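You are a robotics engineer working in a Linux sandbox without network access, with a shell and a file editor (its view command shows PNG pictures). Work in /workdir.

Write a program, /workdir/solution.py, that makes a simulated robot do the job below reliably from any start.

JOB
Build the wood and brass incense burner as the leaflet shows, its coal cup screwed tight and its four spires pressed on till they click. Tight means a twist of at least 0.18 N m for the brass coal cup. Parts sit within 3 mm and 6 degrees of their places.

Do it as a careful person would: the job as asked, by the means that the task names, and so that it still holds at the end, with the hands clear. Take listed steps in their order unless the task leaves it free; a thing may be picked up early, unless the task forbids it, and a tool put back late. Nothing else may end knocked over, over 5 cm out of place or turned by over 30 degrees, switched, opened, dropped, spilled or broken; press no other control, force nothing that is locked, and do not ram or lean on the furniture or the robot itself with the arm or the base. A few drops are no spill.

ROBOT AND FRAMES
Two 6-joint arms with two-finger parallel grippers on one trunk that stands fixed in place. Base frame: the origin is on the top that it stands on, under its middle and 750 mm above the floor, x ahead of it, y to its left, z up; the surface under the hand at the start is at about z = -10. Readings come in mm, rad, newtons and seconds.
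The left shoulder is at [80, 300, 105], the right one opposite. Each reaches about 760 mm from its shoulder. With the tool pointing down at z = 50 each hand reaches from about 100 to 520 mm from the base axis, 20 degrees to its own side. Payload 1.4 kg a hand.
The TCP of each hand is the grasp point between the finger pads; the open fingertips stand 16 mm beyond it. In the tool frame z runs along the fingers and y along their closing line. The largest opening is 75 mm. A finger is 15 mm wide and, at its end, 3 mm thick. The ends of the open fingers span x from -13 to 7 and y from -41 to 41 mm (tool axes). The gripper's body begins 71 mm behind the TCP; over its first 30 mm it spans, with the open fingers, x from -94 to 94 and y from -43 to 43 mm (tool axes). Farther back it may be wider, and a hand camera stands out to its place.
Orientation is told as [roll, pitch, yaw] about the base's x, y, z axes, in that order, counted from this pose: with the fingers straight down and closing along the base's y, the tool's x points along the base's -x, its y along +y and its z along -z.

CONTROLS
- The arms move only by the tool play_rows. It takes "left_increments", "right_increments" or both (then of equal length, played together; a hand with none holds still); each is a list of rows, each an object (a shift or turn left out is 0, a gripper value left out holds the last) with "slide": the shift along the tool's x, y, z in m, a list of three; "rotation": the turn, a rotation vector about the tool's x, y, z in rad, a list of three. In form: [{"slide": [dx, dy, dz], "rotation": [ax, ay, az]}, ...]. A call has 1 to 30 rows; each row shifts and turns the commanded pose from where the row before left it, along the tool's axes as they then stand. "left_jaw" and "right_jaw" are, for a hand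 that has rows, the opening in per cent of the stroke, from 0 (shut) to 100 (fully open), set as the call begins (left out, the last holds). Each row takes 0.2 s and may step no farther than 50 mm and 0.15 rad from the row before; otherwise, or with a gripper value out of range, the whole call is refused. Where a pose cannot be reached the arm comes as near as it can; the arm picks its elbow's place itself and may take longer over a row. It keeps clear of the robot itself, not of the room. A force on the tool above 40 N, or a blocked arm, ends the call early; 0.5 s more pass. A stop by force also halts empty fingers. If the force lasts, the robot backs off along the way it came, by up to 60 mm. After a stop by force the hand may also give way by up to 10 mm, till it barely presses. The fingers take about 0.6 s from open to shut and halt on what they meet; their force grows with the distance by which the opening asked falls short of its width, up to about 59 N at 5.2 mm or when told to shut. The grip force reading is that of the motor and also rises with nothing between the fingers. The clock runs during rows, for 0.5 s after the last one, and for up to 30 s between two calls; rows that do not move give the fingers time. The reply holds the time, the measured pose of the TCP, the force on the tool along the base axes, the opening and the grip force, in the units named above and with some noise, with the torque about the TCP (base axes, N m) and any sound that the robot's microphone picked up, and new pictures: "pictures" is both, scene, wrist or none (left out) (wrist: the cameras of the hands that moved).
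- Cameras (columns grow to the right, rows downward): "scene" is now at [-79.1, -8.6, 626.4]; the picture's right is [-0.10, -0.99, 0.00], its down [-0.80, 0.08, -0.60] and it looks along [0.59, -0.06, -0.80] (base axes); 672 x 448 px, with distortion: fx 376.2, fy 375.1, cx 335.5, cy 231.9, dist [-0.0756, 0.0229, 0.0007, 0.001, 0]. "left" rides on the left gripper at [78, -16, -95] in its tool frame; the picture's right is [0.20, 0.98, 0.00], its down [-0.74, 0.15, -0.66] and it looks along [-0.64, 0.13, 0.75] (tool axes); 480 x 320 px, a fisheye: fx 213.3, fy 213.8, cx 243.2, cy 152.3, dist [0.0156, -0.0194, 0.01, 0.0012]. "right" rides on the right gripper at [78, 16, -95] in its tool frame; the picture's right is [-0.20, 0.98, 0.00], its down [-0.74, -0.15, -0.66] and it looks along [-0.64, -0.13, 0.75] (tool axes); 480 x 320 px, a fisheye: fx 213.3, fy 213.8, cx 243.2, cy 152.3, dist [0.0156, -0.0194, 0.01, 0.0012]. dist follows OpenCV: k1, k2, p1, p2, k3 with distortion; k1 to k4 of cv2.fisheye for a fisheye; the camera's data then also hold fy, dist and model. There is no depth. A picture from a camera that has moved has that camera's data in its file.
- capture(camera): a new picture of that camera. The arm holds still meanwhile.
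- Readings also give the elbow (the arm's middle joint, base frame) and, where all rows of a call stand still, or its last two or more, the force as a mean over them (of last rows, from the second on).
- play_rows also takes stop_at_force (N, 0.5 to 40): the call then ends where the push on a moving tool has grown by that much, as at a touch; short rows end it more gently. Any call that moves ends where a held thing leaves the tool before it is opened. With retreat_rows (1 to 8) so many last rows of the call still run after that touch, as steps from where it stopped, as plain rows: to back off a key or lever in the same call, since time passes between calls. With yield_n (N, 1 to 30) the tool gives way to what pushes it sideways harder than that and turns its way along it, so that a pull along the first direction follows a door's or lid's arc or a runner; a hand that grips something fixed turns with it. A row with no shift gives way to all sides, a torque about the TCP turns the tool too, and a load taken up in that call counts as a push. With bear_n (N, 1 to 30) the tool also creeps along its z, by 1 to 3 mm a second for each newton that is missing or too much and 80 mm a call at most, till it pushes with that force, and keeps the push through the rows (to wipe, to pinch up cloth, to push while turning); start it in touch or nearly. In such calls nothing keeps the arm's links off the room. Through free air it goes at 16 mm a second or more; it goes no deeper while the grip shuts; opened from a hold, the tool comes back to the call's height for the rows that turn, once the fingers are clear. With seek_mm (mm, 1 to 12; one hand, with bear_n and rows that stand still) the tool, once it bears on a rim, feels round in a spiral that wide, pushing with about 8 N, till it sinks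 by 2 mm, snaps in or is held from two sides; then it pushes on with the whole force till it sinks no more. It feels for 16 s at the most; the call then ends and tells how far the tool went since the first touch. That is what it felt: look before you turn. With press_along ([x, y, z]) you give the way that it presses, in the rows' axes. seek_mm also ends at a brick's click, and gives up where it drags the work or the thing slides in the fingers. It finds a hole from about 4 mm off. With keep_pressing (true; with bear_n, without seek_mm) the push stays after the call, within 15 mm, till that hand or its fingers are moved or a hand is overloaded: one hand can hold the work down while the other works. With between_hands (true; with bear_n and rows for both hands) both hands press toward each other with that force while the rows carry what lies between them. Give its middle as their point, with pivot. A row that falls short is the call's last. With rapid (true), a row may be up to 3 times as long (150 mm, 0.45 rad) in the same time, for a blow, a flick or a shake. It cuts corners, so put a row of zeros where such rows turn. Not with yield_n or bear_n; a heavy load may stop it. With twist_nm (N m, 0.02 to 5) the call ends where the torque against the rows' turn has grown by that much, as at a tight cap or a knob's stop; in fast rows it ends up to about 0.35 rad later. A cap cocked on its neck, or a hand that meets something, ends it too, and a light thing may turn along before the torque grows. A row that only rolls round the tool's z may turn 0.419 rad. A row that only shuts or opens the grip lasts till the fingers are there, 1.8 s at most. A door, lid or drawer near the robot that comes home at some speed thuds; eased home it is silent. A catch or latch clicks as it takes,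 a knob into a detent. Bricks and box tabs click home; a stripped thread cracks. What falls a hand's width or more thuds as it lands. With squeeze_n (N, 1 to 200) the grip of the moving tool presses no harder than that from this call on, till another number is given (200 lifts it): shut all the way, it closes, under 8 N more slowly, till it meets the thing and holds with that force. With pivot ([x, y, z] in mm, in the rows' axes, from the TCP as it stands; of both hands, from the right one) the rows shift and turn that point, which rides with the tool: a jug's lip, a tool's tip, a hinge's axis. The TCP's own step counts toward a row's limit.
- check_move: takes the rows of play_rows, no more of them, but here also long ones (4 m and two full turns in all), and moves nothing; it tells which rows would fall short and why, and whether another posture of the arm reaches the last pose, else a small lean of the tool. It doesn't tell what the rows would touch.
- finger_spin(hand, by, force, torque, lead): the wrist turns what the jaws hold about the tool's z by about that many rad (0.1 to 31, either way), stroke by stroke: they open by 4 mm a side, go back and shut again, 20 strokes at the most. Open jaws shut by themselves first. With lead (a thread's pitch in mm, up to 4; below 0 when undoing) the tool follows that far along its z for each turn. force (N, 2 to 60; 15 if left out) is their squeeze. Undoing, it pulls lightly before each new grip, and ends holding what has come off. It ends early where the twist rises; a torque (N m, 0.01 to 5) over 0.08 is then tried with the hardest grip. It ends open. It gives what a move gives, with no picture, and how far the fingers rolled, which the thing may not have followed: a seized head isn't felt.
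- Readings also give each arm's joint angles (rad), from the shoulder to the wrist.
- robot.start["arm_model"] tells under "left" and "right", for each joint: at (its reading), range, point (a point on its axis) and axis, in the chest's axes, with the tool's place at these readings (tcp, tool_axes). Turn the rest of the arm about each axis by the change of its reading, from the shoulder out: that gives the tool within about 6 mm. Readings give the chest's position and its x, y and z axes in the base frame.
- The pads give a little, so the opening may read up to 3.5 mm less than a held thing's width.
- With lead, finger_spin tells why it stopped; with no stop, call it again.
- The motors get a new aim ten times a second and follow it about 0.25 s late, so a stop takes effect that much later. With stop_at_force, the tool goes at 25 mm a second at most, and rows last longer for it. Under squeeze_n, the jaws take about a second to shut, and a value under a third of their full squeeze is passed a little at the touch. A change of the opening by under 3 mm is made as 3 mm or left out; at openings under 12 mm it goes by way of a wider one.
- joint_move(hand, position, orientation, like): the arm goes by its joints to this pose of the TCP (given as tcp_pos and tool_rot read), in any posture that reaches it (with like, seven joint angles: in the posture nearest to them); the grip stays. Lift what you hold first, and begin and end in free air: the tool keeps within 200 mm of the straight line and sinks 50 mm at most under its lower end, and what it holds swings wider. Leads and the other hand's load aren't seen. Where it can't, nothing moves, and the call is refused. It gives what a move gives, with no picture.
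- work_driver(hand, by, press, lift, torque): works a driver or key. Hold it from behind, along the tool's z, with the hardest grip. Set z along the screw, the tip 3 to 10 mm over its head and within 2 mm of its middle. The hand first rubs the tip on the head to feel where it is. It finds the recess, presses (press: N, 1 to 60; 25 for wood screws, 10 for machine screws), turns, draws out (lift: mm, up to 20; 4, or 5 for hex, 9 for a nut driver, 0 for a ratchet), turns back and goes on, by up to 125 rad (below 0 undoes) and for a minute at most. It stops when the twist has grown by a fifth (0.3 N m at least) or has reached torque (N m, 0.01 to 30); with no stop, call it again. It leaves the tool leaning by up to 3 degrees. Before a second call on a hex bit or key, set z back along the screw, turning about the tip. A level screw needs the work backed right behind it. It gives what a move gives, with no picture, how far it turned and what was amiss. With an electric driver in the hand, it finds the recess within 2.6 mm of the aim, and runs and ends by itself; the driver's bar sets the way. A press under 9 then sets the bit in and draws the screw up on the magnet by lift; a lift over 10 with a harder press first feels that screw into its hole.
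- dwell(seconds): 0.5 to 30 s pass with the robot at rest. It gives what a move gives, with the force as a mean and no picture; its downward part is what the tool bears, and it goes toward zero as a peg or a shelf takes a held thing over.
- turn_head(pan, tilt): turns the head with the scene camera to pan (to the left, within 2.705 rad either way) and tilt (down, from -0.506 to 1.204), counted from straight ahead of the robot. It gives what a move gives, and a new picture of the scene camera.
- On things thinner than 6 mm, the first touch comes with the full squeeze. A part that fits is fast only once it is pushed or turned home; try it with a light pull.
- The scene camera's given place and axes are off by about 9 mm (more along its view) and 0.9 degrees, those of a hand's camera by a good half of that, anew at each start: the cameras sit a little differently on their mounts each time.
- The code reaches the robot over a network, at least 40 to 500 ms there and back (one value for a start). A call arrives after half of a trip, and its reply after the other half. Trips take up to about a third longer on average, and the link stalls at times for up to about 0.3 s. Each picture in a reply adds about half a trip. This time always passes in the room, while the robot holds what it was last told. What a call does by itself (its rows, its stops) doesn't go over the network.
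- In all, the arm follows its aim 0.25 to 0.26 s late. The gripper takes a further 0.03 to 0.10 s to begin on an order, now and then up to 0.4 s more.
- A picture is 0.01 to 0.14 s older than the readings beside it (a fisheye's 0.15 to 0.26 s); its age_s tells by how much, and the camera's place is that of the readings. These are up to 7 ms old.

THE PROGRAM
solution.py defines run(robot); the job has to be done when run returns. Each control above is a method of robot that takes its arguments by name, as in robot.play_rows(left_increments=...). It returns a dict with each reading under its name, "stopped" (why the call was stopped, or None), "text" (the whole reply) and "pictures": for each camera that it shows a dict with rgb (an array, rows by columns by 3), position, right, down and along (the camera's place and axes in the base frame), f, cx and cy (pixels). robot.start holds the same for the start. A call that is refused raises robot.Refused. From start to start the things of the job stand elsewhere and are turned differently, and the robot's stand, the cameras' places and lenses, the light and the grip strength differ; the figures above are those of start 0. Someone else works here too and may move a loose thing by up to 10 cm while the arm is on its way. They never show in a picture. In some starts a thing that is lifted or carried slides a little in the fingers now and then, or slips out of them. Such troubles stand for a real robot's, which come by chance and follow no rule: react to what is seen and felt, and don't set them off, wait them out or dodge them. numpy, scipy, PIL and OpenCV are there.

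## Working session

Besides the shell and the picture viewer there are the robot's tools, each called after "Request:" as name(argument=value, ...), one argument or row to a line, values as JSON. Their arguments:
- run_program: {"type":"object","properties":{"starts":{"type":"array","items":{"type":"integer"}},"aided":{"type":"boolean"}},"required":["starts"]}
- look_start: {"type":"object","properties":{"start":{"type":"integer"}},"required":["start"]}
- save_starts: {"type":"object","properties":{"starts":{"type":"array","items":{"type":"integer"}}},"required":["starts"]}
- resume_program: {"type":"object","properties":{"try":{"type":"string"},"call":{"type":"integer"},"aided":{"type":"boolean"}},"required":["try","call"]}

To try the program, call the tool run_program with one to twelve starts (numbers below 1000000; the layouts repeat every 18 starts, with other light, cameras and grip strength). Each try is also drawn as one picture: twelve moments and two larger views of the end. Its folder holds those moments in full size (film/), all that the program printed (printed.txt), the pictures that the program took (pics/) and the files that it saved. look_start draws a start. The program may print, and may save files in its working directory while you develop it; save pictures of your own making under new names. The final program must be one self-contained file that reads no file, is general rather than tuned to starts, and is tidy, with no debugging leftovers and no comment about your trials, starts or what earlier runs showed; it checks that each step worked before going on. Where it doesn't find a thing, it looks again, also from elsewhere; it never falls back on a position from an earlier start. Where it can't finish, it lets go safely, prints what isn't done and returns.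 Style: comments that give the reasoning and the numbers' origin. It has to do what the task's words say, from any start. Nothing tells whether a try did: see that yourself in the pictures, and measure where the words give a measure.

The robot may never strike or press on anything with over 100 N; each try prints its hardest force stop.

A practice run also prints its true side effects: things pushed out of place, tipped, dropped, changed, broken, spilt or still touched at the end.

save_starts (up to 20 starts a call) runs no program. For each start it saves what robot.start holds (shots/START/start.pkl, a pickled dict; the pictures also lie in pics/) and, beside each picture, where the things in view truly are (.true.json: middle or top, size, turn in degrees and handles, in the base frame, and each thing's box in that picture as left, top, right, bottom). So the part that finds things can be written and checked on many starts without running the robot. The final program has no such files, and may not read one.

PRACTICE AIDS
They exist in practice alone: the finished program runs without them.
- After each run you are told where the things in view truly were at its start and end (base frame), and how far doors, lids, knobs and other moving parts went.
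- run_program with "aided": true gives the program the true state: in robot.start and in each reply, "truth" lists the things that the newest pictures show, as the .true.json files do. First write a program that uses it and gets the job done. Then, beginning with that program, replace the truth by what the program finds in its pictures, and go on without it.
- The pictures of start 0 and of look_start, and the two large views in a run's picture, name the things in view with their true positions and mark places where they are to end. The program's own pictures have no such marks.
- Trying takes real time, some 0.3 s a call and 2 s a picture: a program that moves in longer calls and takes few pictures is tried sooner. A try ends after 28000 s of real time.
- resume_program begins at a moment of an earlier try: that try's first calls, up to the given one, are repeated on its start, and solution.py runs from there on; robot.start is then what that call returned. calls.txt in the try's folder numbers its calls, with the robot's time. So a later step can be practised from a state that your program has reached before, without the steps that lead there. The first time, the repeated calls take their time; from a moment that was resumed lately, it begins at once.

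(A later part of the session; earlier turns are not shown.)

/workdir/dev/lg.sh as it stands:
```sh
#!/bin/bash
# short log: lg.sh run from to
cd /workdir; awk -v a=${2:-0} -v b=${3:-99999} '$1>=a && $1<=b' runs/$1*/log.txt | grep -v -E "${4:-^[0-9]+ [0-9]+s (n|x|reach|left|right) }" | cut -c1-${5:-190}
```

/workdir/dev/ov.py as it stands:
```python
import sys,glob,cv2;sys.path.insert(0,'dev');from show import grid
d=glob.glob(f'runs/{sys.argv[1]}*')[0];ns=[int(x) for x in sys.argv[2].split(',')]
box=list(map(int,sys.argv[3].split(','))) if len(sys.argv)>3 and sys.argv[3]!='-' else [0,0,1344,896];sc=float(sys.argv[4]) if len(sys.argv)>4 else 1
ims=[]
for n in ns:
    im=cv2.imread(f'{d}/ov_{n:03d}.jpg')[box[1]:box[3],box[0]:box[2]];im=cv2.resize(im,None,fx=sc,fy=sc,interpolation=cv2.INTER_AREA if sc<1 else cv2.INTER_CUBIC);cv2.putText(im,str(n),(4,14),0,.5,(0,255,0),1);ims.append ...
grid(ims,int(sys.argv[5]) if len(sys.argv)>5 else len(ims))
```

```bash
cd /workdir && cat src/f_* src/g_* src/h_*
```

```text
# --------------------------------------------------------------------------------------
# What is where. Arms and cameras are off by far more than the fits allow, so one Kalman
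# filter estimates their errors together with the poses of all things.
# --------------------------------------------------------------------------------------

def variances(shifts, degrees):
    """The covariance of a small motion, from its standard deviations."""
    return np.diag(np.r_[np.ones(3) * shifts, np.ones(3) * degrees * DEG] ** 2)


def restated(spread, frame):
    """The covariance of a pose's small motion, restated for that of its parent."""
    return adjoint(frame) @ spread @ adjoint(frame).T


class Belief:
    """The joint covariance of the errors of all frames."""

    def __init__(self):
        self.frames, self.cov = [], np.zeros((0, 0))

    def add(self, frame, spread):
        self.frames.append(frame)
        self.cov = np.pad(self.cov, (0, len(spread)))
        frame.slot = slice(len(self.cov) - len(spread), len(self.cov))
        self.cov[frame.slot, frame.slot] = spread

    def slopes(self, a, b):
        """The small motion of frame b, as seen from a, that each error gives."""
        return adjoint(inverse(b.pose)) @ (b.slopes() - a.slopes())

    def spread(self, a, b):
        slopes = self.slopes(a, b)
        return slopes @ self.cov @ slopes.T

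    def learn(self, a, b, found, after, noise):
        """Take in a fit of b's pose seen from a, which narrowed spread + noise down to after."""
        illusion = np.zeros(6)  # the share of the surprise that is put down to the fit itself
        for _ in range(3):  # the slopes change a little as the frames move
            slopes = self.slopes(a, b)
            before = slopes @ self.cov @ slopes.T + noise
            gain = self.cov @ slopes.T @ inverse(before)
            surprise = motion(nudged(a.sees(b), illusion), found)
            illusion += noise @ inverse(before) @ surprise
            for frame in self.frames:
                frame.correct(gain[frame.slot] @ surprise)
        self.cov -= gain @ (before - after) @ gain.T
        self.cov = (self.cov + self.cov.T) / 2

    def tie(self, a, b, misses):
        """Take in that misses(b's pose seen from a), in standard deviations, are about zero."""
        values = np.array([misses(nudged(a.sees(b), step)) for step in 1e-5 * np.eye(7, 6)])
        slopes = (values[:6] - values[6]).T / 1e-5 @ self.slopes(a, b)
        gain = self.cov @ slopes.T @ inverse(slopes @ self.cov @ slopes.T + np.eye(len(slopes)))
        for frame in self.frames:
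            frame.correct(-gain[frame.slot] @ values[6])
        self.cov -= gain @ slopes @ self.cov


class Frame:
    """An uncertain pose that rides on its parent, if it has one."""

    def __init__(self, belief, parent, local, spread):
        self.belief, self.parent, self.local = belief, parent, local
        belief.add(self, spread)

    @property
    def pose(self):
        return self.parent.pose @ self.local if self.parent else self.local

    def sees(self, other):
        return inverse(self.pose) @ other.pose

    def own_slopes(self):
        return adjoint(self.pose)

    def slopes(self):
        """Its small motion about the base's origin for each error of the belief."""
        slopes = self.parent.slopes() if self.parent else np.zeros((6, len(self.belief.cov)))
        slopes[:, self.slot] = self.own_slopes()
        return slopes

    def correct(self, error):
        self.local = nudged(self.local, error)

    def loosen(self, spread):
        self.belief.cov[self.slot, self.slot] += spread

    def put(self, parent, local, spread):
        """Forget where it was."""
        self.parent, self.local = parent, local
        self.belief.cov[self.slot] = self.belief.cov[:, self.slot] = 0
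        self.loosen(spread)

    def attach(self, parent):
        """From now on it rides on another frame, with all the doubt that lies between them."""
        change = np.eye(len(self.belief.cov))
        change[self.slot] = self.belief.slopes(parent, self)
        self.belief.cov = change @ self.belief.cov @ change.T
        self.parent, self.local = parent, parent.sees(self)


class Linkage(Frame):
    """An arm's end on its stand. Each joint is off its reading by a fixed offset, by a sag
    that grows with the lever of the hand's weight, and by play that changes as it moves."""

    OFFSET = np.array([1.5, 1.5, 1.5, 2.5, 2.5, 2.5]) * DEG
    SAG = np.array([0.01, 0.6, 0.6, 1.0, 1.0, 0.01]) * DEG  # for 300 mm of lever
    PLAY = np.array([0.12, 0.12, 0.12, 0.22, 0.22, 0.22]) * DEG

    def __init__(self, belief, arm):
        self.arm, self.errors = arm, np.zeros((3, 6))
        self.angles = arm.solve(arm.read)
        stand = Frame(belief, None, pose(arm.base), variances(4, [1, 1, 0.01]))
        spread = np.diag(np.r_[self.OFFSET, self.SAG, self.PLAY] ** 2)
        super().__init__(belief, stand, shifted(arm.read, -arm.base), spread)

    def levers(self, angles):
        *links, tool = self.arm.chain(angles)
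        weight = apply(tool, [-44, 0, -120])  # the gripper's motor
        return np.stack([np.cross(link[..., :3, joint[0]], weight - link[..., :3, 3])[..., 2]
                         for link, joint in zip(links, JOINTS)], -1) / 300

    def bend(self, angles):
        """What the joints truly stand at, beyond these readings."""
        offset, sag, play = self.errors
        return offset + sag * self.levers(angles) + play

    def own_slopes(self):
        joints = (adjoint(self.parent.pose @ pose(self.local[:3, 3]))
                  @ self.arm.jacobian(self.angles + self.bend(self.angles)))
        return np.hstack([joints, joints * self.levers(self.angles), joints])

    def correct(self, error):
        self.errors += error.reshape(3, 6)
        self.local = shifted(self.arm.chain(self.angles + self.bend(self.angles))[-1], -self.arm.base)

    def follow(self):
        """Take in the arm's new reading. The farther it went, the less is known of its play."""
        angles = self.arm.solve(self.arm.read)
        kept = np.exp(-norm(angles - self.angles) / 0.25)
        self.angles, cov = angles, self.belief.cov
        play = slice(self.slot.stop - 6, self.slot.stop)
        cov[play] *= kept
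        cov[:, play] *= kept
        cov[play, play] += np.diag((1 - kept ** 2) * self.PLAY ** 2)
        self.errors[2] *= kept
        self.correct(np.zeros(18))


class Thing(Frame):
    """A thing of some kind. Its slack is the covariance of a mishap that may have moved it."""

    def __init__(self, kind, parent, local, spread):
        super().__init__(parent.belief, parent, local, spread)
        self.kind, self.slack, self.fitted = kind, spread, False

    @property
    def middle(self):
        return apply(self.pose, self.kind.body.middle)

    def level(self, shift, degrees, unevenness=0.01):
        """The covariance of its sliding and turning on a level face."""
        return restated(variances([shift, shift, unevenness], [unevenness, unevenness, degrees]),
                        inverse(self.pose) @ pose(self.middle))

    def reverse(self):
        """Call its other end the top, for a thing with two like ends."""
        change = np.eye(len(self.belief.cov))
        change[self.slot, self.slot] = adjoint(self.kind.reversal)
        self.belief.cov = change @ self.belief.cov @ change.T
        self.local = self.local @ self.kind.reversal
        self.slack = restated(self.slack, self.kind.reversal)


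# --------------------------------------------------------------------------------------
# The hands, in true poses.
# --------------------------------------------------------------------------------------

# Balls that cover an arm, from its pictures: the link (6 is the tool), the place, the radius.
ARM_BALLS = ([(1, (0, 0, z), 48) for z in (130, 175, 220, 264)]
             + [(2, (x, 0, 60), 44) for x in (50, 100, 150, 200, 245)]
             + [(3, (0, 0, -74), 42), (3, (55, 0, -65), 44), (6, (-44, 0, -125), 40)]
             + [(6, (x, y, -82), 22) for x in (-78, -55, -33, -10) for y in (-27, 0, 27)])
PARKED = np.array([0, -0.7, 1.8, 0.4, 0, 0])  # reared up, out of the scene camera's view


@functools.lru_cache(None)
def finger_balls(opening):
    """Rows of x, y, z and radius for balls that fill both fingers."""
    sections, balls = np.array(FINGER_SECTIONS)[::-1], []
    for z in (14, 8, 1, -7, -17, -29, -43, -59):
        rear, front, inner, outer = (np.interp(z, sections[:, 0], column) for column in sections.T[1:])
        radius = (outer - inner) / 2 + 0.5
        count = int((front - rear) / max(2 * radius, 6)) + 1
        balls += [(x, side * (opening + inner + outer) / 2, z, radius) for side in (1, -1)
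                  for x in np.linspace(rear + radius, front - radius, count)]
    return np.array(balls)


class Hand(Arm):
    """An arm with its gripper and its camera, moved by where they are believed to be."""

    def __init__(self, link, belief, name, side):
        super().__init__(link, name, side)
        self.linkage = Linkage(belief, self)
        self.tool = Frame(belief, self.linkage, pose(), variances(2, 0.7))
        mount = inverse(self.read) @ View(link.reply['pictures'][name]).given
        self.camera = Frame(belief, self.tool, mount, variances([3.5, 3.5, 7], 0.4))
        root = np.array([0, 0, -95])  # where the camera's bracket leaves the gripper
        self.cover = ARM_BALLS + [(6, root + share * (mount[:3, 3] - root), radius)
                                  for share, radius in ((0.3, 14), (0.6, 14), (1, 26))]
        self.held = None

    def posture(self, tools):
        """The joint readings that put the tool at these true poses."""
        ends = inverse(self.linkage.parent.pose) @ tools @ inverse(self.tool.local)
        angles = self.solve(shifted(ends, self.base))
        return angles - self.linkage.bend(angles)

    def balls(self, postures, opening=None, skin=None):
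        """Middles and radii of balls that cover the arm, and if asked its fingers and load."""
        stand = self.linkage.parent.pose @ pose(-self.base)
        links = [stand @ link for link in self.chain(postures + self.linkage.bend(postures))]
        links[6] = links[6] @ self.tool.local
        middles = [apply(links[link], [place]) for link, place, _ in self.cover]
        radii = [radius for *_, radius in self.cover]
        if opening is not None:
            middles.append(apply(links[6], finger_balls(round(opening))[:, :3]))
            radii += list(finger_balls(round(opening))[:, 3])
        if skin is not None:
            middles.append(apply(links[6], skin))
            radii += [3] * len(skin)
        return np.concatenate(middles, -2), np.array(radii)

    def nudge(self, tool, step=8, **options):
        """Move the command by as much as the tool is off a pose."""
        angles = self.solve(self.command) + self.posture(tool) - self.solve(self.read)
        angles = np.clip(angles, LOWEST - 0.1 * np.eye(6)[2], HIGHEST)
        self.move(self.line(self.chain(angles)[-1], step), **options)

    def burden(self):
        """The joints' lag under the weight of the held thing."""
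        if not self.held:
            return 0
        kind = self.held.kind
        return self.give(apply(self.held.local, kind.body.middle))[:, Z] * kind.weight

    def push(self):
        """The force and torque that the held thing's lower end exerts, or else the fingertips.

        The joints' lag tells this better than the force reading. Friction blurs it by 0.3
        degrees and the command by 0.7 mm, so the likeliest push is taken, not the exact one."""
        give = self.give(self.held.local[:3, 3] if self.held else 8 * UP)
        likely = np.diag([4.0, 4, 15, 100, 100, 300]) ** 2
        blur = inverse(self.jacobian(self.solve(self.read)))[:, :3] * (3 if self.adrift else 0.7)
        spread = give @ likely @ give.T + blur @ blur.T + np.eye(6) * (0.3 * DEG) ** 2
        return likely @ give.T @ inverse(spread) @ (self.lag() - self.burden())

    def reach(self, tool, point=(0, 0, 8), within=0.6):
        """Bring a point of the tool to its place, though the joints stick and slip."""
        for _ in range(8):
            if norm((apply(tool, point) - apply(self.tool.pose, point)) * [1, 1, 0.6]) < within:
                break
            self.nudge(tool)
            if norm(self.push()[:3]) > 7:
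                raise Mishap(f'the {self.name} hand met something on its way')

    def exert(self, tool, point, force):
        """Take a pose in which a point of the tool presses down with a force.

        A command that merely went deeper would make the soft wrist push sideways too."""
        angles = self.posture(tool)
        angles = np.clip(angles - force * self.give(point, angles)[:, Z], LOWEST, HIGHEST)
        self.move(self.line(self.chain(angles)[-1], 5, 0.13))


# --------------------------------------------------------------------------------------
# The table with all that is on it: looking at it, and keeping clear of it.
# --------------------------------------------------------------------------------------

# The robot's own fixed parts: the camera's pole, and the arms' feet on their plates.
FIXTURES = ([Body(FINGER, [(0, 0), (52, 0), (52, 80), (38, 90), (38, 250), (0, 250)]),
             Body(FINGER, [(0, 0), (60, 0), (60, 450), (0, 450)], at=(-45, 0, 250))]
            + [Body(FINGER, [(0, 0), (45, 0), (45, 60), (62, 75), (62, 148), (0, 148)], at=(60, y, 0))
               for y in (300, -300)]
            + [Body(FINGER, [(0, 0), (42, 0), (42, 14), (0, 14)], True, (60, y + dy, -10))
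               for y in (300, -300) for dy in (-60, 0, 60)])
SEEN = 0.45  # a thing is taken as seen when this share of its edges lies where it should


class World:
    """The link to the robot, and all that is known of it and of the things."""

    def __init__(self, robot):
        self.robot, self.reply = robot, robot.start
        self.belief = Belief()
        # The top lies up to a centimetre under the base's origin.
        self.table = Frame(self.belief, None, pose(-5 * UP), variances([0.01, 0.01, 4], 0.01))
        self.hands = [Hand(self, self.belief, 'left', 1), Hand(self, self.belief, 'right', -1)]
        self.neck = Frame(self.belief, None, pose(), variances(0, 0))
        self.eye = Frame(self.belief, self.neck, pose(), variances([6, 6, 12], 0.8))
        self.things, self.heard = [], ''
        for hand in self.hands:
            self.see_fingers(hand, View(robot.start['pictures'][hand.name]))

    def call(self, control, **arguments):
        self.reply = getattr(self.robot, control)(**arguments)
        self.heard += ' '.join(str(self.reply[key]) for key in self.reply if 'sound' in key)
        for hand in self.hands:
            hand.hear(self.reply)
            hand.linkage.follow()
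        return self.reply

    def picture(self, hand=None):
        """A new picture from a hand's camera, or from the scene camera, and that camera."""
        name = hand.name if hand else 'scene'
        view = View(self.robot.capture(camera=name)['pictures'][name])
        if not hand:
            self.neck.local = view.given
        return view, hand.camera if hand else self.eye

    def see_fingers(self, hand, view):
        """The fingers' outline tells how the camera sits on its mount."""
        noise = variances(0.3, 0.2)
        fit = Fit(view, [(fingers(hand.opening, 3), hand.camera.sees(hand.tool))],
                  self.belief.spread(hand.camera, hand.tool) + noise)
        if fit.quality > SEEN:
            self.belief.learn(hand.camera, hand.tool, fit.frame, fit.spread, noise)

    def scene(self, camera, but=()):
        """All that a camera may have in view, in its frame."""
        eye = inverse(camera.pose)
        scene = [(thing.kind.shape, eye @ thing.pose) for thing in self.things if thing not in but]
        for hand in self.hands:
            middles, radii = hand.balls(hand.linkage.angles)
            count = len(ARM_BALLS) if camera is hand.camera else None
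            scene += [(fingers(hand.opening), eye @ hand.tool.pose),
                      (Shape([Balls(middles[:count], radii[:count])]), eye)]
        return scene

    def see(self, view, camera, thing):
        """Correct the belief by a thing's outline. True if it is there, None if it is hidden."""
        start = camera.sees(thing)
        # What a fit cannot know: the model's size is good to 0.3 per cent, which tells as distance.
        middle = thing.kind.body.middle
        noise = variances(0.15, 0.25)
        noise[:3, :3] += np.outer(*[0.003 * (inverse(start)[:3, 3] - middle)] * 2)
        noise = restated(noise, pose(middle))
        scene = [(thing.kind.shape, start)] + self.scene(camera, [thing])
        tight = self.belief.spread(camera, thing) + noise
        fit, loose = Fit(view, scene, tight), Fit(view, scene, tight + thing.slack)
        if (loose.quality > max(SEEN, fit.quality - 0.03)
                and loose.evidence(tight + thing.slack) > loose.evidence(tight) + 5):
            fit = loose
            thing.loosen(thing.slack)
        if fit.quality <= SEEN or fit.surprise() > 40:
            return False if fit.visible() else None
        self.belief.learn(camera, thing, fit.frame, fit.spread, noise)
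        return True

    def look(self, hand, things):
        """Take a picture and look for these things in it, in their order. Returns those seen."""
        view, camera = self.picture(hand)
        return [thing for thing in things if self.see(view, camera, thing)]

    def gaps(self, points, but=()):
        """How far points are from the nearest fixture or thing."""
        gaps = np.min([body.distance(points) for body in FIXTURES], 0)
        for thing in self.things:
            if thing not in but:
                local = apply(inverse(thing.pose), points)
                for body in thing.kind.shape.bodies:
                    gaps = np.minimum(gaps, body.distance(local))
        return gaps

    def clearance(self, hand, postures, opening, but=(), skin=None):
        """How near the arm, and the skin of what it holds, come to anything in each posture."""
        middles, radii = hand.balls(postures, opening, skin)
        bulky = len(hand.cover)
        heights = middles[..., 2] - self.table.pose[2, 3]
        heights[..., bulky:] += 20  # fingers and load are meant to come near the table
        gaps = np.minimum(heights, self.gaps(middles, but))
        other = self.hands[hand is self.hands[0]]
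        for middle, radius in zip(*other.balls(PARKED)):
            gaps[..., :bulky] = np.minimum(gaps[..., :bulky],
                                           norm(middles[..., :bulky, :] - middle) - radius - 20)
        own = norm(middles[..., :4, :] - middles[..., bulky - 1:bulky, :]) - radii[:4] - 16
        return np.minimum((gaps - radii).min(-1), own.min(-1))  # own: camera against upper arm

    def route(self, hand, goal, opening):
        """Postures that lead to a goal high over the things, by the shortest way that is clear."""
        start = hand.solve(hand.command)
        skin = apply(hand.held.local, hand.held.kind.skin) if hand.held else None

        def stops(end):
            tools = shifted(hand.chain(end)[-1], np.outer([0, 40, 80, 130, 190, 260], UP))
            raised = np.clip(hand.solve(tools), np.minimum(end, LOWEST + 0.1),
                             np.maximum(end, HIGHEST - 0.06))
            drawn = [[end[0], *posture] for posture in ([-0.25, 1.4, 1.3, 0, 0], PARKED[1:])]
            return [tuple(posture) for posture in np.vstack([raised, drawn])]

        @functools.lru_cache(None)
        def risk(a, b):
            """By how much a leg falls short of 30 mm from things and of 110 mm over the table,
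            so as to clear a thing that has been moved too. Less is asked near the way's ends."""
            postures = np.linspace(a, b, int(norm(np.subtract(a, b)) / 0.04) + 2)
            tools = hand.chain(postures)[-1]
            away = norm(tools[:, None, :3, 3] - ends).min(1)
            aside = norm(tools[:, None, :2, 3] - ends[:, :2]).min(1)
            low = apply(tools, [[0, 0, 16]] if skin is None else skin)[..., 2].min(1)
            gaps = self.clearance(hand, postures, opening, [hand.held], skin)
            return max(0, (np.minimum(30, 0.35 * away) - gaps).max(),
                       (np.minimum(110, 0.8 * aside) - low).max() / 8)

        def length(way):
            return norm(np.diff([start, *way], axis=0)).sum()

        ends = hand.chain(np.array([start, goal]))[-1][:, :3, 3]
        best, least = None, np.inf
        for way in sorted(itertools.product(stops(start), stops(goal), [tuple(goal)]), key=length):
            if length(way) < least:
                danger = max(risk(a, b) for a, b in zip((tuple(start),) + way, way))
                if length(way) + danger < least and danger < 18:
                    best, least = way, length(way) + danger
        if best is None:
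            raise Mishap(f'there is no clear way for the {hand.name} arm')
        return [np.array(b) for a, b in zip((start,) + best, best) if norm(np.subtract(a, b)) > 1e-3]

    def travel(self, hand, goal, opening=None):
        """Go to a posture through free air, with the other arm out of the way."""
        other = self.hands[hand is self.hands[0]]
        if goal is not PARKED:
            self.park(other)
        for _ in range(3):
            way = self.route(hand, goal, max(hand.opening, opening or 0))
            trouble = hand.play(hand.sweep(way, *((30, 0.11) if hand.held else ())), opening, 1)
            if not trouble:
                return hand.anchor()
            if self.reply['stopped']:  # a row that merely fell short is worth another try
                break
        raise Mishap(f'the {hand.name} arm stopped: {trouble}')

    def park(self, hand):
        if norm(hand.solve(hand.command) - PARKED) > 0.15:
            self.travel(hand, PARKED)
```

```bash
cd /workdir && cat src/j_* src/k_* dev/wrap.py dev/m1.py dev/m3.py dev/off.py
```

```text
# --------------------------------------------------------------------------------------
# Planning: which hand takes a thing how, so that it can also put it where it is to go.
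# Costs are about 1 for an awkward but sound choice, and infinite for an impossible one.
# --------------------------------------------------------------------------------------

def wide(kind):
    """The opening in which a hand comes to a thing and leaves it."""
    return min(kind.width + 18, 75)


def backed(tools, distance):
    """Tools drawn back, half along the fingers and half upward: the grasp stays in view."""
    return shifted(tools, distance * unit(UP - tools[..., :3, 2]))


def awkwardness(world, hand, stages, thing):
    """The cost of each of some alternatives, given the tool's poses (stages x alternatives)."""
    postures = hand.posture(np.array(stages))
    spare = room(postures).min(0)
    costs = np.full(len(spare), np.inf)
    able = spare > 0.03
    if able.any():
        postures = postures[:, able]
        gap = world.clearance(hand, postures, wide(thing.kind), [thing]).min(0)
        stretch = np.maximum(1 - postures[0, :, 2], 0)  # a straight arm is soft and inexact
        costs[able] = np.where(gap > 0.5, 3 * np.exp(-spare[able] / 0.07) + 6 * np.exp(-gap / 4)
                               + postures[0, :, 4:] ** 2 @ [0.4, 0.08] + stretch, np.inf)
    return costs


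def grips(world, kind, frame):
    """The ways to hold a thing that rests in a pose: its own pose (which end counts as its
    top), the grip, the tool's poses that give that grip, and its cost."""
    ends = [frame, frame @ kind.reversal] if kind in (PILLAR, SPINDLE) else [frame]
    for end in ends:
        if lean(end) < 20 * DEG:
            for hold, cost in kind.grips:
                yield end, hold, spun(end, kind.spins) @ hold, cost
        elif lean(end) < 150 * DEG and not kind.body.square:
            point = apply(end, UP * kind.hold)
            for side, tilt in itertools.product((0, np.pi), range(-39, 40, 13)):
                # The fingertips, 16 mm past the TCP and 11 wide, stay 1.5 mm over the table.
                height = point[2] - world.table.pose[2, 3] - 1.5 - 5.5 * abs(np.sin(tilt * DEG))
                depth = max(kind.depth, 16 - height / np.cos(tilt * DEG))
                tool = grip(point, depth, tilt, turn(Z, bearing(end[:3, 2]) + side))
                yield end, inverse(end) @ tool, tool[None], (tilt / 40) ** 2


def takings(world, hand, thing, tools):
    return awkwardness(world, hand, [tools, backed(tools, 20), backed(tools, 50),
                                     shifted(tools, 30 * UP)], thing)


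class Goal:
    """Seats on a base, in every spin, of which any will do for a kind of thing."""

    def __init__(self, kind, base, seats, travel=None):
        self.base, self.travel = base, kind.travel if travel is None else travel
        self.seats = np.concatenate([spun(seat, kind.spins) for seat in seats])


def puttings(world, hand, thing, hold, goal):
    """The cost of putting a thing, held in some grip, into each seat of a goal."""
    seats = goal.base.pose @ goal.seats
    tools = seats @ hold
    above = shifted(tools, (goal.travel + 12) * UP)
    costs = awkwardness(world, hand, [tools, backed(tools, 20), backed(tools, 45), above], thing)
    if np.isfinite(costs).any():  # the hand's camera should see where the thing goes in
        mouths = seats[:, :3, 3] + (goal.travel + 3) * UP
        sight = np.linspace(mouths, (above @ hand.camera.local)[:, :3, 3], 20)[2:14]
        costs += 0.7 * (world.gaps(sight, [thing]).min(0) < 4)
    return costs


Way = collections.namedtuple('Way', 'cost hand end tool goal', defaults=[np.inf] + [None] * 4)


def direct_way(world, thing, frame, goal):
    """The best way to take a thing from a pose straight to a goal."""
    best = Way()
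    for hand, (end, hold, tools, cost) in itertools.product(world.hands, grips(world, thing.kind, frame)):
        costs = cost + takings(world, hand, thing, tools)
        if costs.min() < best.cost:
            costs += puttings(world, hand, thing, hold, goal).min()
        if costs.min() < best.cost:
            best = Way(costs.min(), hand, end, tools[costs.argmin()], goal)
    return best


def free_spots(world, thing):
    """Poses in which a thing can rest on the table between the arms, the best places first."""
    kind = thing.kind
    places = np.array([[x, y, 0] for x in range(200, 461, 35) for y in range(-175, 176, 35)])
    free = world.gaps(apply(world.table.pose, places + 8 * UP), [thing]) - kind.body.extent
    for _ in range(4):
        best = (np.minimum(free, 45) - norm(places - [290, 0, 0]) / 20).argmax()
        if free[best] < 10:
            break
        place = places[best]
        free[norm(places - place) < 90] = -np.inf
        if kind in (PILLAR, SPIRE):  # these stand too unsteadily
            yield from (pose(place + kind.radius * UP, turn(Z, SPINS[::3]) @ turn(Y, np.pi / 2))
                        @ pose(-kind.body.middle))
        else:
            yield from pose(place, turn(Z, SPINS[:6 if kind.body.square else 1:2]))


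def plan(world, thing, goal):
    """The best way to a goal, or to a free spot from which it can go on."""
    best = direct_way(world, thing, thing.pose, goal)
    detour = 3.0  # setting down and taking up again is worth avoiding
    for spot in free_spots(world, thing):
        if best.cost < detour + 1.5:
            break
        first = direct_way(world, thing, thing.pose, Goal(thing.kind, world.table, [spot], 5))
        if first.cost + detour < best.cost:
            cost = first.cost + detour + direct_way(world, thing, world.table.pose @ spot, goal).cost
            if cost < best.cost:
                best = first._replace(cost=cost)
    return best


# --------------------------------------------------------------------------------------
# The job.
# --------------------------------------------------------------------------------------

class Job(World):

    def all(self, kind):
        return [thing for thing in self.things if thing.kind is kind]

    def around(self, place, reach):
        """The things near a place, the large ones, which fix the camera's pose best, first."""
        near = [thing for thing in self.things if thing.kind not in (LEAFLET, TIN)
                and norm(thing.middle - place) < reach + thing.kind.body.extent]
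        return sorted(near, key=lambda thing: -thing.kind.body.extent)

    def take(self, thing, way):
        """Close a hand on a thing in the way that was planned."""
        if not way.hand:
            raise Mishap(f'no hand can bring the {thing.kind.name} to its place')
        hand = way.hand
        if norm(way.end[:3, 3] - thing.pose[:3, 3]) > 1:
            thing.reverse()
        hold = inverse(thing.pose) @ way.tool
        self.travel(hand, hand.posture(backed(way.tool, 50)), 75)
        for distance in (20, 0):
            if thing not in self.look(hand, self.around(thing.middle, 110)):
                raise Mishap(f'the {thing.kind.name} is not where it was')
            hand.nudge(backed(thing.pose @ hold, distance), opening=wide(thing.kind), still=1)
        if thing not in self.look(hand, self.around(thing.middle, 50)):
            raise Mishap(f'the {thing.kind.name} is not between the fingers')
        hand.reach(thing.pose @ hold, within=1.2)
        self.grasp(hand, thing)

    def grasp(self, hand, thing, squeeze=200):
        kind = thing.kind
        hand.move(opening=0, still=7, squeeze_n=squeeze)
        if abs(hand.opening - kind.width + 1) > 4:
            raise Mishap(f'the fingers closed to {hand.opening} mm on the {kind.name}')
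        thing.attach(hand.tool)
        hand.held = thing
        pads = inverse(thing.local) @ pose(8 * UP)
        thing.loosen(restated(variances([0.4, 2, 0.4], [2, 0.8, 2]), pads))
        thing.slack = restated(variances([4, 0.4, 4], [1.5, 10, 1.5]), pads)
        if kind is not HEAD:  # the pads bring a round thing's axis midway between them
            self.belief.tie(hand.tool, thing, lambda held: np.array(
                [apply(held, UP * kind.hold)[1] / 0.3, held[1, 2] / (0.7 * DEG)]))

    def lift(self, hand, height=30):
        hand.nudge(shifted(hand.tool.pose, height * UP), step=5, still=1)
        self.check_hold(hand)

    def check_hold(self, hand, others=()):
        thing = hand.held
        thing.loosen(thing.slack / 400)
        seen = self.look(hand, [*others, thing])
        if abs(hand.opening - thing.kind.width + 1) > 4:
            raise Mishap(f'the {thing.kind.name} does not sit in the fingers as it did')
        return seen

    def bring(self, hand, goal):
        """Carry the held thing to just over where it meets its best seat. Returns that seat."""
        thing = hand.held
        costs = puttings(self, hand, thing, inverse(thing.local), goal)
        if np.isinf(costs.min()):
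            raise Mishap(f'the {thing.kind.name} cannot reach its place as it is held')
        seat = goal.seats[costs.argmin()]

        def tool(height):
            return goal.base.pose @ shifted(seat, (goal.travel + height) * UP) @ inverse(thing.local)

        self.travel(hand, hand.posture(tool(15)))
        for height in (8, 3):
            others = [other for other in self.around((goal.base.pose @ seat)[:3, 3], 90)
                      if other is not thing]
            self.check_hold(hand, others)
            if height == 8:
                self.look(None, others + [thing])
            hand.reach(tool(height), thing.local[:3, 3], 1.5 if height == 8 else 0.6)
        return seat

    def lower(self, hand, goal, seat, force=3):
        """Let the held thing down till it bears. Returns how far it then is over its seat."""
        thing = hand.held
        for _ in range(40):
            *aside, height = (goal.base.sees(thing) - seat)[:3, 3]
            if -hand.push()[Z] > force or height < -6:
                break
            guided = height < goal.travel - 3  # once it is in, its hole knows best where it belongs
            step = np.clip(height - (TENON + 4 if thing.kind is HEAD else 4), 3, 15) if guided else 2.5
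            place = [*np.multiply(aside, 0.6 * guided), height - step]
            hand.nudge(goal.base.pose @ shifted(seat, place) @ inverse(thing.local), step / 3 + 0.3)
        return height

    def release(self, hand, parent):
        """Ease off, open the fingers and draw back. The thing then rides on a parent."""
        thing = hand.held
        hand.exert(hand.tool.pose, thing.local[:3, 3], 0.5)
        thing.attach(parent)
        thing.loosen(variances(1, 1.5))
        thing.slack = variances(4, 6)
        hand.held = None
        hand.move(opening=wide(thing.kind), still=3)
        hand.nudge(backed(hand.tool.pose, 45), still=1)
        return thing in self.look(hand, self.around(thing.middle, 90))

    def confirm(self, hand, thing, base, seat):
        """See that a thing sits in its seat."""
        self.release(hand, base)
        off = inverse(seat) @ base.sees(thing)
        if norm(off[:3, 3]) > 2 or lean(off) > 4 * DEG:
            raise Mishap(f'the {thing.kind.name} does not sit right')
        thing.fitted = True

    def deliver(self, thing, goal):
        """Bring a thing into a seat, by way of the table if need be. Returns the hand and seat."""
        for _ in range(3):
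            way = plan(self, thing, goal)
            self.take(thing, way)
            self.lift(way.hand)
            seat = self.bring(way.hand, way.goal)
            self.lower(way.hand, way.goal, seat)
            if way.goal is goal:
                return way.hand, seat
            self.release(way.hand, self.table)
        raise Mishap(f'the {thing.kind.name} cannot be brought to its place')

    def mount(self, thing, base, seat):
        hand, seat = self.deliver(thing, Goal(thing.kind, base, [seat]))
        if thing.kind is CUP:
            self.screw(hand, base, seat)
            thing.put(base, seat, variances(0.2, 0.2))
        self.confirm(hand, thing, base, seat)

    def screw(self, hand, head, seat):
        cup = hand.held
        point, frame = cup.local[:3, 3], head.pose @ seat
        angles = np.arange(-18, 19) * 10 * DEG
        tools = spun(frame, angles) @ inverse(cup.local)
        runs = ndimage.label(awkwardness(self, hand, [tools, shifted(tools, 8 * UP)], cup) < 2.5)[0]
        low, high = angles[runs == runs[18]][[0, -1]]
        high = min(high, low + np.pi)
        angle, height, firm = 0, 4, 0

        def tool():
            return spun(frame, angle) @ pose(max(height, 0) * UP) @ inverse(cup.local)

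        for stroke in range(40):
            hand.move(opening=0, still=5, squeeze_n=30)
            while angle > low + 5 * DEG:
                step = min((6 if firm else 22) * DEG, angle - low)
                angle, height = angle - step, height - step / (2 * np.pi)
                hand.exert(tool(), point, 20 if firm else 8)
                twist = hand.load[5]
                firm = firm + 1 if twist > 150 else 0
                if firm > 1 and twist > 330 or firm > 9:
                    return
            hand.exert(tool(), point, 0)
            hand.move(opening=75, still=1)
            way = np.linspace(angle, high, int((high - angle) / 0.13) + 2)
            hand.move(hand.chain(hand.posture(spun(frame, way) @ pose(max(height, 0) * UP) @ inverse(cup.local)))[-1])
            angle = high
            hand.reach(tool(), point, 1.5)
        raise Mishap('the coal cup does not come tight')

    def press(self, hand, head, seat):
        spire = hand.held
        self.heard = ''
        for force in range(4, 37, 3):
            hand.exert(head.pose @ seat @ inverse(spire.local), spire.local[:3, 3], force)
            if 'click' in self.heard:
                return

    def crown(self, spire, head):
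        pins = [pose([*corner * 53, HEAD_RIM]) for corner in CORNERS]
        pins = [pin for pin in pins if all(norm((head.sees(other) - pin)[:3, 3]) > 15
                                           for other in self.all(SPIRE) if other is not spire)]
        if spire.parent is not head:
            hand, seat = self.deliver(spire, Goal(SPIRE, head, pins))
            self.release(hand, head)
            return self.crown(spire, head)
        here = min(pins, key=lambda pin: norm((head.sees(spire) - pin)[:3, 3]))
        way = direct_way(self, spire, spire.pose, Goal(SPIRE, head, [here]))
        self.take(spire, way)
        seat = spun(here, bearing(head.sees(spire)[:3, 0]))
        self.press(way.hand, head, seat)
        self.confirm(way.hand, spire, head, seat)

    def build(self):
        (foot,), (spindle,), (head,), (cup,), (dome,) = map(self.all, (FOOT, SPINDLE, HEAD, CUP, DOME))
        if not spindle.fitted:
            self.mount(spindle, foot, pose(FOOT_TOP * UP))
        seats = sorted([pose([*c * 30, FOOT_TOP - TENON]) for c in CORNERS], key=lambda s: -norm((foot.pose @ s)[:2, 3]))
        for pillar, seat in zip(self.all(PILLAR), seats):
            if not pillar.fitted:
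                self.mount(pillar, foot, seat)
        if not head.fitted:
            self.mount(head, foot, pose((FOOT_TOP + SHAFT) * UP))
        if not cup.fitted:
            self.mount(cup, head, pose(HEAD_FLOOR * UP))
        for spire in self.all(SPIRE):
            if not spire.fitted:
                self.crown(spire, head)
        self.mount(dome, cup, pose((CUP_RIM - DOME_LIP) * UP))
        for hand in self.hands:
            self.park(hand)


# ---------------- development wrapper
import pickle,traceback,os,sys,time
np.set_printoptions(precision=1,suppress=True,linewidth=250)
NAMES={'incense burner foot':(FOOT,75.3),'turned pillar':(PILLAR,43),'red middle spindle':(SPINDLE,32),'incense burner head':(HEAD,28.2),'pierced brass dome':(DOME,25),'brass coal cup':(CUP,27),'brass corner spire':(SPIRE,16.5),'pillar holder':(HOLDER,10),'leaflet':(LEAFLET,132.5),'tin of brass polish':(TIN,14)}
def truepose(t): return pose(t['centre'],turn(Z,t['yaw']*DEG)@turn(Y,t['tilt']*DEG))@pose([0,0,-NAMES[t['name']][1]])
class D: n=0;t=0;pic=None;np_=0;job=None;im=None;line='';depth=0;rec=[]
def flush():
    if D.im is not None:
        os.makedirs('ov',exist_ok=True);im=np.ascontiguousarray(D.im[::-1,::-1]) if D.fish else D.im
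        cv2.imwrite(f'ov_{D.np_:03d}.jpg',im,[1,88]);D.im=None
    if D.line: print(D.line,file=open('log.txt','a'));D.line=''
def say(*a):
    flush();print(f'{D.n} {D.t:.0f}s',*[' '.join(str(round(x,2) if isinstance(x,float) else x).split()) for x in a],file=open('log.txt','a'))
class Spy:
    def __init__(s,robot): s.r=robot;s.start=robot.start;s.Refused=robot.Refused;D.rec.append(('start',{},robot.start))
    def __getattr__(s,name):
        def f(**kw):
            r=getattr(s.r,name)(**kw);D.n+=1;D.t=r.get('time_s',D.t);D.rec.append((name,kw,r))
            odd={k:r[k] for k in r if r[k] is not None and('reach' in k or 'sound' in k or k=='stopped' or k not in s.start and 'mean' not in k and 'allow' not in k and k not in('taken','truth','stops so far'))}
            if odd: say('  !!',odd)
            for cam,p in r.get('pictures',{}).items():
                flush();D.np_+=1;D.fish=cam!='scene';D.line=f'{D.n} {D.t:.0f}s   pic{D.np_} {cam[0]}:'
                D.im=cv2.resize((255*(p['rgb'][...,::-1]/255.)**.7).astype(np.uint8),None,fx=2,fy=2,interpolation=cv2.INTER_CUBIC)
            return r
        return f
def hook(cls,name,before=None,after=None):
    if not hasattr(cls,name): return
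    old=getattr(cls,name)
    def new(*a,**k):
        c=before(*a,**k) if before else None
        r=old(*a,**k)
        if after: after(c,r,*a,**k)
        return r
    setattr(cls,name,new)
def nm(t): return t.kind.name.split()[-1][:5]+(str(D.job.all(t.kind).index(t)) if t.kind in(PILLAR,SPIRE) and t in D.job.things else '')
def a_see(c,r,w,view,cam,th,*a,**k):
    F=cam.sees(th);o=Outline(view,[(th.kind.shape,F)]+w.scene(cam,[th]));q=o.quality(F) if o.plain.sum() else 0
    m=th.kind.body.middle;d=apply(F,m)-apply(c[0],m);al=d@unit(apply(F,m))
    D.line+=f" {nm(th)}{'+' if r else '?' if r is None else '-'}{q*100:.0f}"+(f"({np.sqrt(max(0,d@d-al*al)):.1f},{al:.1f}{',L' if D.loos else ''})" if r else '')
    if D.im is not None:
        for p in o.project(F)[0]:
            x,y=np.round(p*2+.5).astype(int);D.im[y,x]=(0,255,0) if r else (255,0,255)
D.fits=[]
def b_see(w,view,cam,th,*a,**k):
    sh={id(k.shape):i for i,k in enumerate(KINDS)};sh.update({id(fingers(h.opening)):float(h.opening) for h in w.hands})
    D.fits.append(dict(pic=D.np_,n=D.n,kind=KINDS.index(th.kind),held=any(h.held is th for h in w.hands),start=cam.sees(th),spread=w.belief.spread(cam,th),slack=th.slack,
        scene=[(sh.get(id(s)) if id(s) in sh else (s.bodies[0].middles,s.bodies[0].radii),f) for s,f in w.scene(cam,[th])]))
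    D.loos=False;return cam.sees(th),
hook(World,'see',b_see,a_see)
hook(Frame,'loosen',lambda *a:setattr(D,'loos',True))
def stat(h,seat=None):
    p=h.push();s=f'push {p[:3]} tz {p[5]:.0f} {h.load[5]:.0f} F {-h.load[:3]} w {h.opening}'
    if seat is not None and h.held: m=motion(seat,h.held.pose);s=f'off {m[:3]} {m[3:]/DEG} '+s
    return s
D.seat=None
hook(Hand,'nudge',None,lambda c,r,h,*a,**k:D.seat is not None and say('    n',stat(h,D.seat)))
hook(Hand,'exert',None,lambda c,r,h,*a,**k:D.seat is not None and say('    x',a[2:],stat(h,D.seat)))
hook(Hand,'reach',lambda *a,**k:D.n,lambda c,r,h,tool,point=(0,0,8),*a,**k:say('   reach',D.n-c,apply(tool,point)-apply(h.tool.pose,point),'push',h.push()[:3]))
def sd(w,a,b): return np.sqrt(w.belief.spread(a,b).diagonal())/np.r_[1,1,1,DEG,DEG,DEG]
def b_lower(w,h,goal,seat,*a,**k): D.seat=goal.base.pose@seat;say('  lower',stat(h,D.seat),'sd',sd(w,goal.base,h.held))
hook(Job,'lower',b_lower,lambda c,r,w,h,*a,**k:say('  lowered',r,stat(h,D.seat)))
hook(Job,'release',lambda *a,**k:setattr(D,'seat',None))
hook(Job,'screw',lambda *a:setattr(D,'seat',None))
hook(Hand,'exert',None,lambda c,r,h,t,p,f:h.held and h.held.kind is CUP and print(f'{f}:{h.load[5]:.0f},{-h.push()[5]:.0f}',end=' ' if f else '\n',file=open('screw.txt','a')))
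hook(Job,'press',lambda w,h,b,s:setattr(D,'seat',b.pose@s))
hook(Job,'grasp',None,lambda c,r,w,h,t,*a,**k:say('  grasp',h.name,nm(t),'tilt',180-lean(t.local)/DEG,stat(h)))
hook(Job,'confirm',None,lambda c,r,w,h,t,b,s,*a,**k:say('  confirmed',nm(t),r,motion(s,b.sees(t))/np.r_[1,1,1,DEG,DEG,DEG]))
for _n in('mount','crown'): hook(Job,_n,lambda w,t,*a,**k:(say('MOUNT',nm(t)),save(w)))
_plan=plan
def plan(w,t,g):
    t0=time.time();r=_plan(w,t,g);say('  plan',nm(t),r.hand and r.hand.name,float(r.cost),None if r.goal in(g,None) else r.goal.seats[0,:3,3],time.time()-t0);return r
_mi=Mishap.__init__
def _m(s,*a): _mi(s,*a);say('MISHAP',*a)
Mishap.__init__=_m
KINDS=[k for k,_ in NAMES.values()]
def save(w,at=None):
    fr=w.belief.frames;ix=lambda f:None if f is None else fr.index(f)
    S=dict(at=at,cov=w.belief.cov,frames=[(ix(f.parent),KINDS.index(f.kind) if isinstance(f,Thing) else None,{k:v for k,v in vars(f).items() if k not in('belief','parent','kind','arm')}) for f in fr],
      things=[ix(t) for t in w.things],hands=[(h.command,h.adrift,ix(h.held)) for h in w.hands],n=D.n)
    pickle.dump(S,open(f'ck_{D.n}.pkl','wb'))
def load(w,path):
    S=pickle.load(open(path,'rb'));fr=w.belief.frames
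    for p,k,v in S['frames'][len(fr):]: Thing(KINDS[k],w.table,pose(),variances(1,1))
    for f,(p,k,v) in zip(fr,S['frames']): f.parent=None if p is None else fr[p];vars(f).update(v)
    w.belief.cov=S['cov'];w.things=[fr[i] for i in S['things']];D.n=S['n']
    for h,(c,l,t) in zip(w.hands,S['hands']): h.command,h.adrift,h.held=c,l,None if t is None else fr[t]
    return S['at']
def fake_survey(w):
    T=[t for t in w.robot.start['truth'] if t['name'] in NAMES];rng=np.random.default_rng(1)
    tz=pose(UP*T[0]['foot_top_z'][0])
    for t in sorted(T,key=lambda t:t['name']=='turned pillar'):
        k=NAMES[t['name']][0];P=inverse(tz)@truepose(t);P[2,3]={SPIRE:7.4,PILLAR:9}.get(k,0)
        if k is HOLDER: HP=P
        if k is PILLAR: th=Thing(k,w.all(HOLDER)[0],pose([*np.sign((inverse(HP)@P)[:2,3])*26,9]),variances([.3,.3,.1],.3));th.slack=variances(2,3)
        else:
            th=Thing(k,w.table,shifted(P,[*rng.normal(0,2,2),0]),variances(.15,.15));th.loosen(th.level(6,5));th.slack=th.level(10,8)
        w.things.append(th)
    for h in w.hands: w.park(h)
    w.look(None,w.around([300,0,0],900))
def fake_recover(w):
    for h in w.hands:
        t=h.held
        if t and h.opening<t.kind.width-5:
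            h.held=None;t.attach(w.table);h.move(opening=75,still=3);w.park(h)
            T=[x for x in w.robot.capture(camera='scene')['truth'] if x['name'] in NAMES and NAMES[x['name']][0] is t.kind]
            x=min(T,key=lambda x:norm(np.array(x['centre'])-t.middle));say('truth',x['centre'],x['tilt'],x['yaw'])
            t.put(w.table,inverse(pose(UP*x['foot_top_z'][0]))@truepose(x),variances(.3,.3));t.loosen(t.level(5,3));t.slack=t.level(10,8);w.look(None,w.around(t.middle,200))
            return True
def tries(w):
    for _ in range(3):
        try: return w.build()
        except Mishap:
            if not fake_recover(w): raise
def run(robot):
    try:
        now=robot.start
        if now['time_s']>0: robot.start=pickle.load(open('/workdir/shots/4/start.pkl','rb'))
        w=D.job=Job(Spy(robot));w.reply=now
        for h in w.hands: h.hear(now)
        main(w)
    except Exception as e:
        say(traceback.format_exc());print(repr(e))
    say('END');pickle.dump(D.rec,open('rec.pkl','wb'));pickle.dump(D.fits,open('fits.pkl','wb'))
    for h in w.hands: say(h.name,h.linkage.errors/DEG,motion(pose(h.base),h.linkage.parent.local)[:3],h.tool.local[:3,3])
def main(w):
    fake_survey(w);tries(w)
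def main(w):
    load(w,'/workdir/runs/CK');tries(w)
import sys,glob,pickle,json,time;sys.path.insert(0,'dev')
for f in sorted(glob.glob('src/*.py')): exec(compile(open(f).read(),f,'exec'))
np.set_printoptions(precision=2,suppress=True,linewidth=190)
NAMES={'incense burner foot':(FOOT,75.3),'turned pillar':(PILLAR,43),'red middle spindle':(SPINDLE,32),'incense burner head':(HEAD,28.2),'pierced brass dome':(DOME,25),'brass coal cup':(CUP,27),'brass corner spire':(SPIRE,16.5),'pillar holder':(HOLDER,10),'leaflet':(LEAFLET,132.5),'tin of brass polish':(TIN,14)}
def truepose(t): return pose(t['centre'],turn(Z,t['yaw']*DEG)@turn(Y,t['tilt']*DEG))@pose([0,0,-NAMES[t['name']][1]])
def truth(s): return [t for t in json.load(open(f'shots/{s}/pics/000_scene.true.json'))['things'] if t['name'] in NAMES]
class Rb:
    def __init__(s,n): s.start=pickle.load(open(f'shots/{n}/start.pkl','rb'))
```

```bash
cd /workdir && dev/lg.sh 023 494 999 '^[0-9]+ [0-9]+s (n|x|reach|left|right) ' 170 | head -120
```

```text
497 740s !! {'heard': 'snap'}
505 754s   pic28 l: foot+91(1.2,0.1) head+70(0.2,0.0) pilla1+90(0.0,0.0) pilla2+88(0.1,-0.2) pilla3+0(0.0,-0.0) cup-41 spind?0 spire0+77(0.7,0.3)
505 754s confirmed spire0 None [-0.6 -1. -0.3 -0.1 0.2 -0. ]
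505 754s MOUNT spire1
505 754s plan spire1 left 1.48 None 0.11
509 764s   pic29 l: holde+89(0.6,-0.6) spire1+84(1.1,0.4) spire3+96(0.2,0.2)
511 766s   pic30 l: holde+76(0.9,-0.5) spire1+90(0.5,0.1) spire3+91(0.1,0.0)
513 768s   pic31 l: holde+75(0.5,-0.5) spire1+89(0.3,-0.1)
516 772s grasp left spire1 tilt 89.74 push [-0. -0.1 -1.7] tz -19 40 F [ 0.5 0.2 -0.4] w 14.0
518 774s   pic32 l: spire1+77(0.3,0.0)
522 787s   pic33 l: foot?0 head+68(3.8,4.7,L) pilla0?0 pilla1?0 pilla3?0 cup-10 spind?0 spire1+63(0.1,-0.1)
523 787s   pic34 s: foot+81(0.2,0.0) head+69(4.8,-1.0,L) pilla0?0 pilla1?0 pilla3?0 cup-23 spind?0 spire1?10
525 789s   pic35 l: foot?0 head-13 pilla0?0 pilla1?50 pilla3?0 cup-17 spind?0 spire1+58(0.0,-0.0)
533 797s lower off [ 0.1 0.1 10.1] [ 0.1 0.2 -0. ] push [-0.7 1.1 0.2] tz -45 30 F [0.4 0.5 0.5] w 14.0 sd [1.7 1.6 2.7 0.7 1. 2.1]
549 816s lowered 2.8 off [ 0.3 -1.4 2.8] [-0.1 -0.7 -0.2] push [ 1.9 -1.1 -3.1] tz -15 -60 F [ 3.1 -4. -3.1] w 14.0
553 822s   pic36 l: foot?0 head+59(5.0,2.2) pilla0?0 pilla1?0 pilla3?0 cup-0 spind?0 spire0+56(2.1,0.4) spire1-11
553 822s MOUNT spire1
556 827s   pic37 l: foot?100 head+87(0.7,0.5) pilla0?0 pilla1?80 pilla2?0 pilla3?0 cup-39 spind?0 spire0+78(0.1,-0.0) spire1+78(0.6,-0.1)
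558 829s   pic38 l: foot?86 head+84(0.6,-0.0) pilla0?0 pilla1+87(0.5,0.1) pilla2?0 pilla3?0 cup-33 spind?0 spire0+74(0.3,-0.2) spire1+69(0.2,0.4)
560 832s   pic39 l: head+68(1.2,0.3) cup-40 spire1+51(0.0,0.2)
561 834s grasp left spire1 tilt 31.96 push [ 0.1 -0.1 -0.6] tz -0 30 F [-0. -0.1 -2.8] w 13.7
567 842s !! {'heard': 'snap'}
576 858s   pic40 l: foot+98(1.0,0.0) head+84(0.4,0.0) pilla0?0 pilla1+82(0.2,-0.0) pilla3?0 cup-39 spind?0 spire0+83(0.1,0.1) spire1+77(0.9,0.4)
576 858s confirmed spire1 None [-0.1 -1. 0.1 -0.5 -0.2 0.1]
576 858s MOUNT spire2
576 858s plan spire2 right 2.33 None 0.06
581 874s   pic41 r: foot?0 spire2+86(2.4,0.2)
583 876s   pic42 r: foot?0 spire2+89(1.4,0.1)
585 878s   pic43 r: spire2+87(0.7,-0.0)
587 881s grasp right spire2 tilt 76.95 push [ 0.8 -0.3 -1.8] tz -29 -30 F [-0.2 -0.7 0.1] w 14.0
589 883s   pic44 r: spire2+78(0.4,-0.0)
593 898s   pic45 r: foot?0 head+52(4.5,2.1,L) pilla0?0 pilla1?0 pilla2?0 cup+87(3.9,2.8,L) spind?0 spire1-0 spire2+52(0.0,-0.0)
594 898s   pic46 s: foot+82(0.2,0.2) head+70(3.1,1.0,L) pilla0?0 pilla1?0 pilla2?81 cup-4 spind?0 spire1+68(0.1,-0.4) spire2?86
596 900s   pic47 r: foot?0 head+60(3.1,1.7,L) pilla0?0 pilla1?0 pilla2?0 cup+54(0.5,-0.1) spind?0 spire1?0 spire2+49(0.0,-0.0)
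604 908s lower off [-0.2 0.4 11.4] [-0. -0.2 -0. ] push [ 0.2 0.4 -0.7] tz 45 -50 F [ 0.2 -0.7 1.6] w 13.7 sd [1.3 1.3 1.4 0.6 0.9 2.1]
614 920s lowered 6.67 off [ 0.1 -1. 6.7] [-0.5 -0.4 -0.1] push [-0. 0.3 -3.7] tz 20 -30 F [-0. -1.4 -2.2] w 13.7
616 923s !! {'heard': 'thud'}
618 925s   pic48 r: foot?0 head+55(0.4,-0.4) pilla0?0 cup-36 spire1-0 spire2-0
618 925s MOUNT spire2
621 930s   pic49 r: foot?0 head+80(3.1,1.4,L) pilla0?33 pilla1?0 pilla2?0 cup-17 spind?0 spire1+93(0.3,0.1) spire2-0
621 930s MISHAP the spire is not where it was
621 930s Traceback (most recent call last): File "solution.py", line 1691, in run main(w) ~~~~^^^ File "solution.py", line 1697, in main load(w,'/workdir/runs/018_start4/
621 930s END
```

```bash
cd /workdir && python3 dev/ov.py 023 33,35,45,47 - 0.75 2 && dev/lg.sh 023 486 505 'zzz' 170 | head -40
```

```text
487 726s   pic26 l: foot+93(0.3,0.4) head+71(0.1,0.1) pilla0?0 pilla1+96(0.0,0.0) pilla2+91(0.2,-0.2) pilla3+0(0.0,-0.0) cup+46(0.1,-0.3) spind?0 spire0+72(0.1,0.3)
489 728s   pic27 l: head+63(0.4,0.1) cup+44(0.1,0.0) spire0+85(0.0,-0.3)
489 728s reach 0 [0.5 0.3 0.5] push [ 0.1 0.1 -0.1]
490 731s grasp left spire0 tilt 31.89 push [ 0. -0. -0.4] tz -45 -20 F [ 0.3 -0.7 -0.1] w 14.0
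491 732s x (4,) off [-0.7 -0.3 0.7] [-0.1 -0. -0.1] push [ 0.2 -0.1 -4.6] tz 2 80 F [-0.3 2.8 -7.9] w 14.0
492 734s x (7,) off [-1.1 -0.5 0.1] [ 0.1 0.3 -0.1] push [ 0.3 -0.1 -7.4] tz -7 60 F [ 0.5 -2.3 -3.9] w 14.0
493 735s x (10,) off [-1. -0.2 -0.2] [ 0.2 0.2 -0.2] push [ 0.1 -0.1 -10.3] tz 5 20 F [ -0.4 1.9 -10.7] w 14.0
494 736s x (13,) off [-1.8 -0.4 -1. ] [ 0.3 0.3 -0.3] push [ 0.1 0. -13.1] tz 15 -40 F [ -0.7 1.9 -14.6] w 14.0
495 737s x (16,) off [-2.6 0.5 -1.9] [ 0.5 0.4 -0.1] push [ 0.2 0. -16. ] tz -22 20 F [ 1.5 0.9 -17.2] w 14.0
496 739s x (19,) off [-2.6 1.5 -2.6] [ 0.6 0.6 -0.1] push [ 0.1 0. -18.9] tz -4 30 F [ 0.2 -0. -18.7] w 14.0
497 740s !! {'heard': 'snap'}
497 740s x (22,) off [-3.9 1.8 -5.9] [ 1.1 1. -0.2] push [ -0.1 0.4 -21. ] tz -7 10 F [ 1. -1.4 -19.5] w 14.0
498 741s x (25,) off [ -3.5 2.4 -10. ] [ 1.6 1.5 -0.1] push [ -0.6 1.1 -22.6] tz -0 70 F [ 2. -0.8 -20.1] w 14.0
499 742s x (28,) off [ -3.7 2.5 -10.4] [ 1.7 1.5 -0.2] push [ -0.7 1.2 -25.5] tz 14 -20 F [ 0.5 0.6 -23.8] w 14.0
500 744s x (31,) off [ -4. 2.8 -10.8] [ 1.7 1.4 -0.3] push [ -0.7 1.3 -28.5] tz 24 10 F [ 0.6 1.4 -28.8] w 14.0
501 745s x (34,) off [ -4.6 2.5 -11.7] [ 1.9 1.6 -0.4] push [ -0.8 1.6 -31.2] tz 24 -10 F [ 0.2 -2.9 -28.6] w 14.0
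505 754s   pic28 l: foot+91(1.2,0.1) head+70(0.2,0.0) pilla1+90(0.0,0.0) pilla2+88(0.1,-0.2) pilla3+0(0.0,-0.0) cup-41 spind?0 spire0+77(0.7,0.3)
505 754s confirmed spire0 None [-0.6 -1. -0.3 -0.1 0.2 -0. ]
505 754s MOUNT spire1
505 754s plan spire1 left 1.48 None 0.11
```

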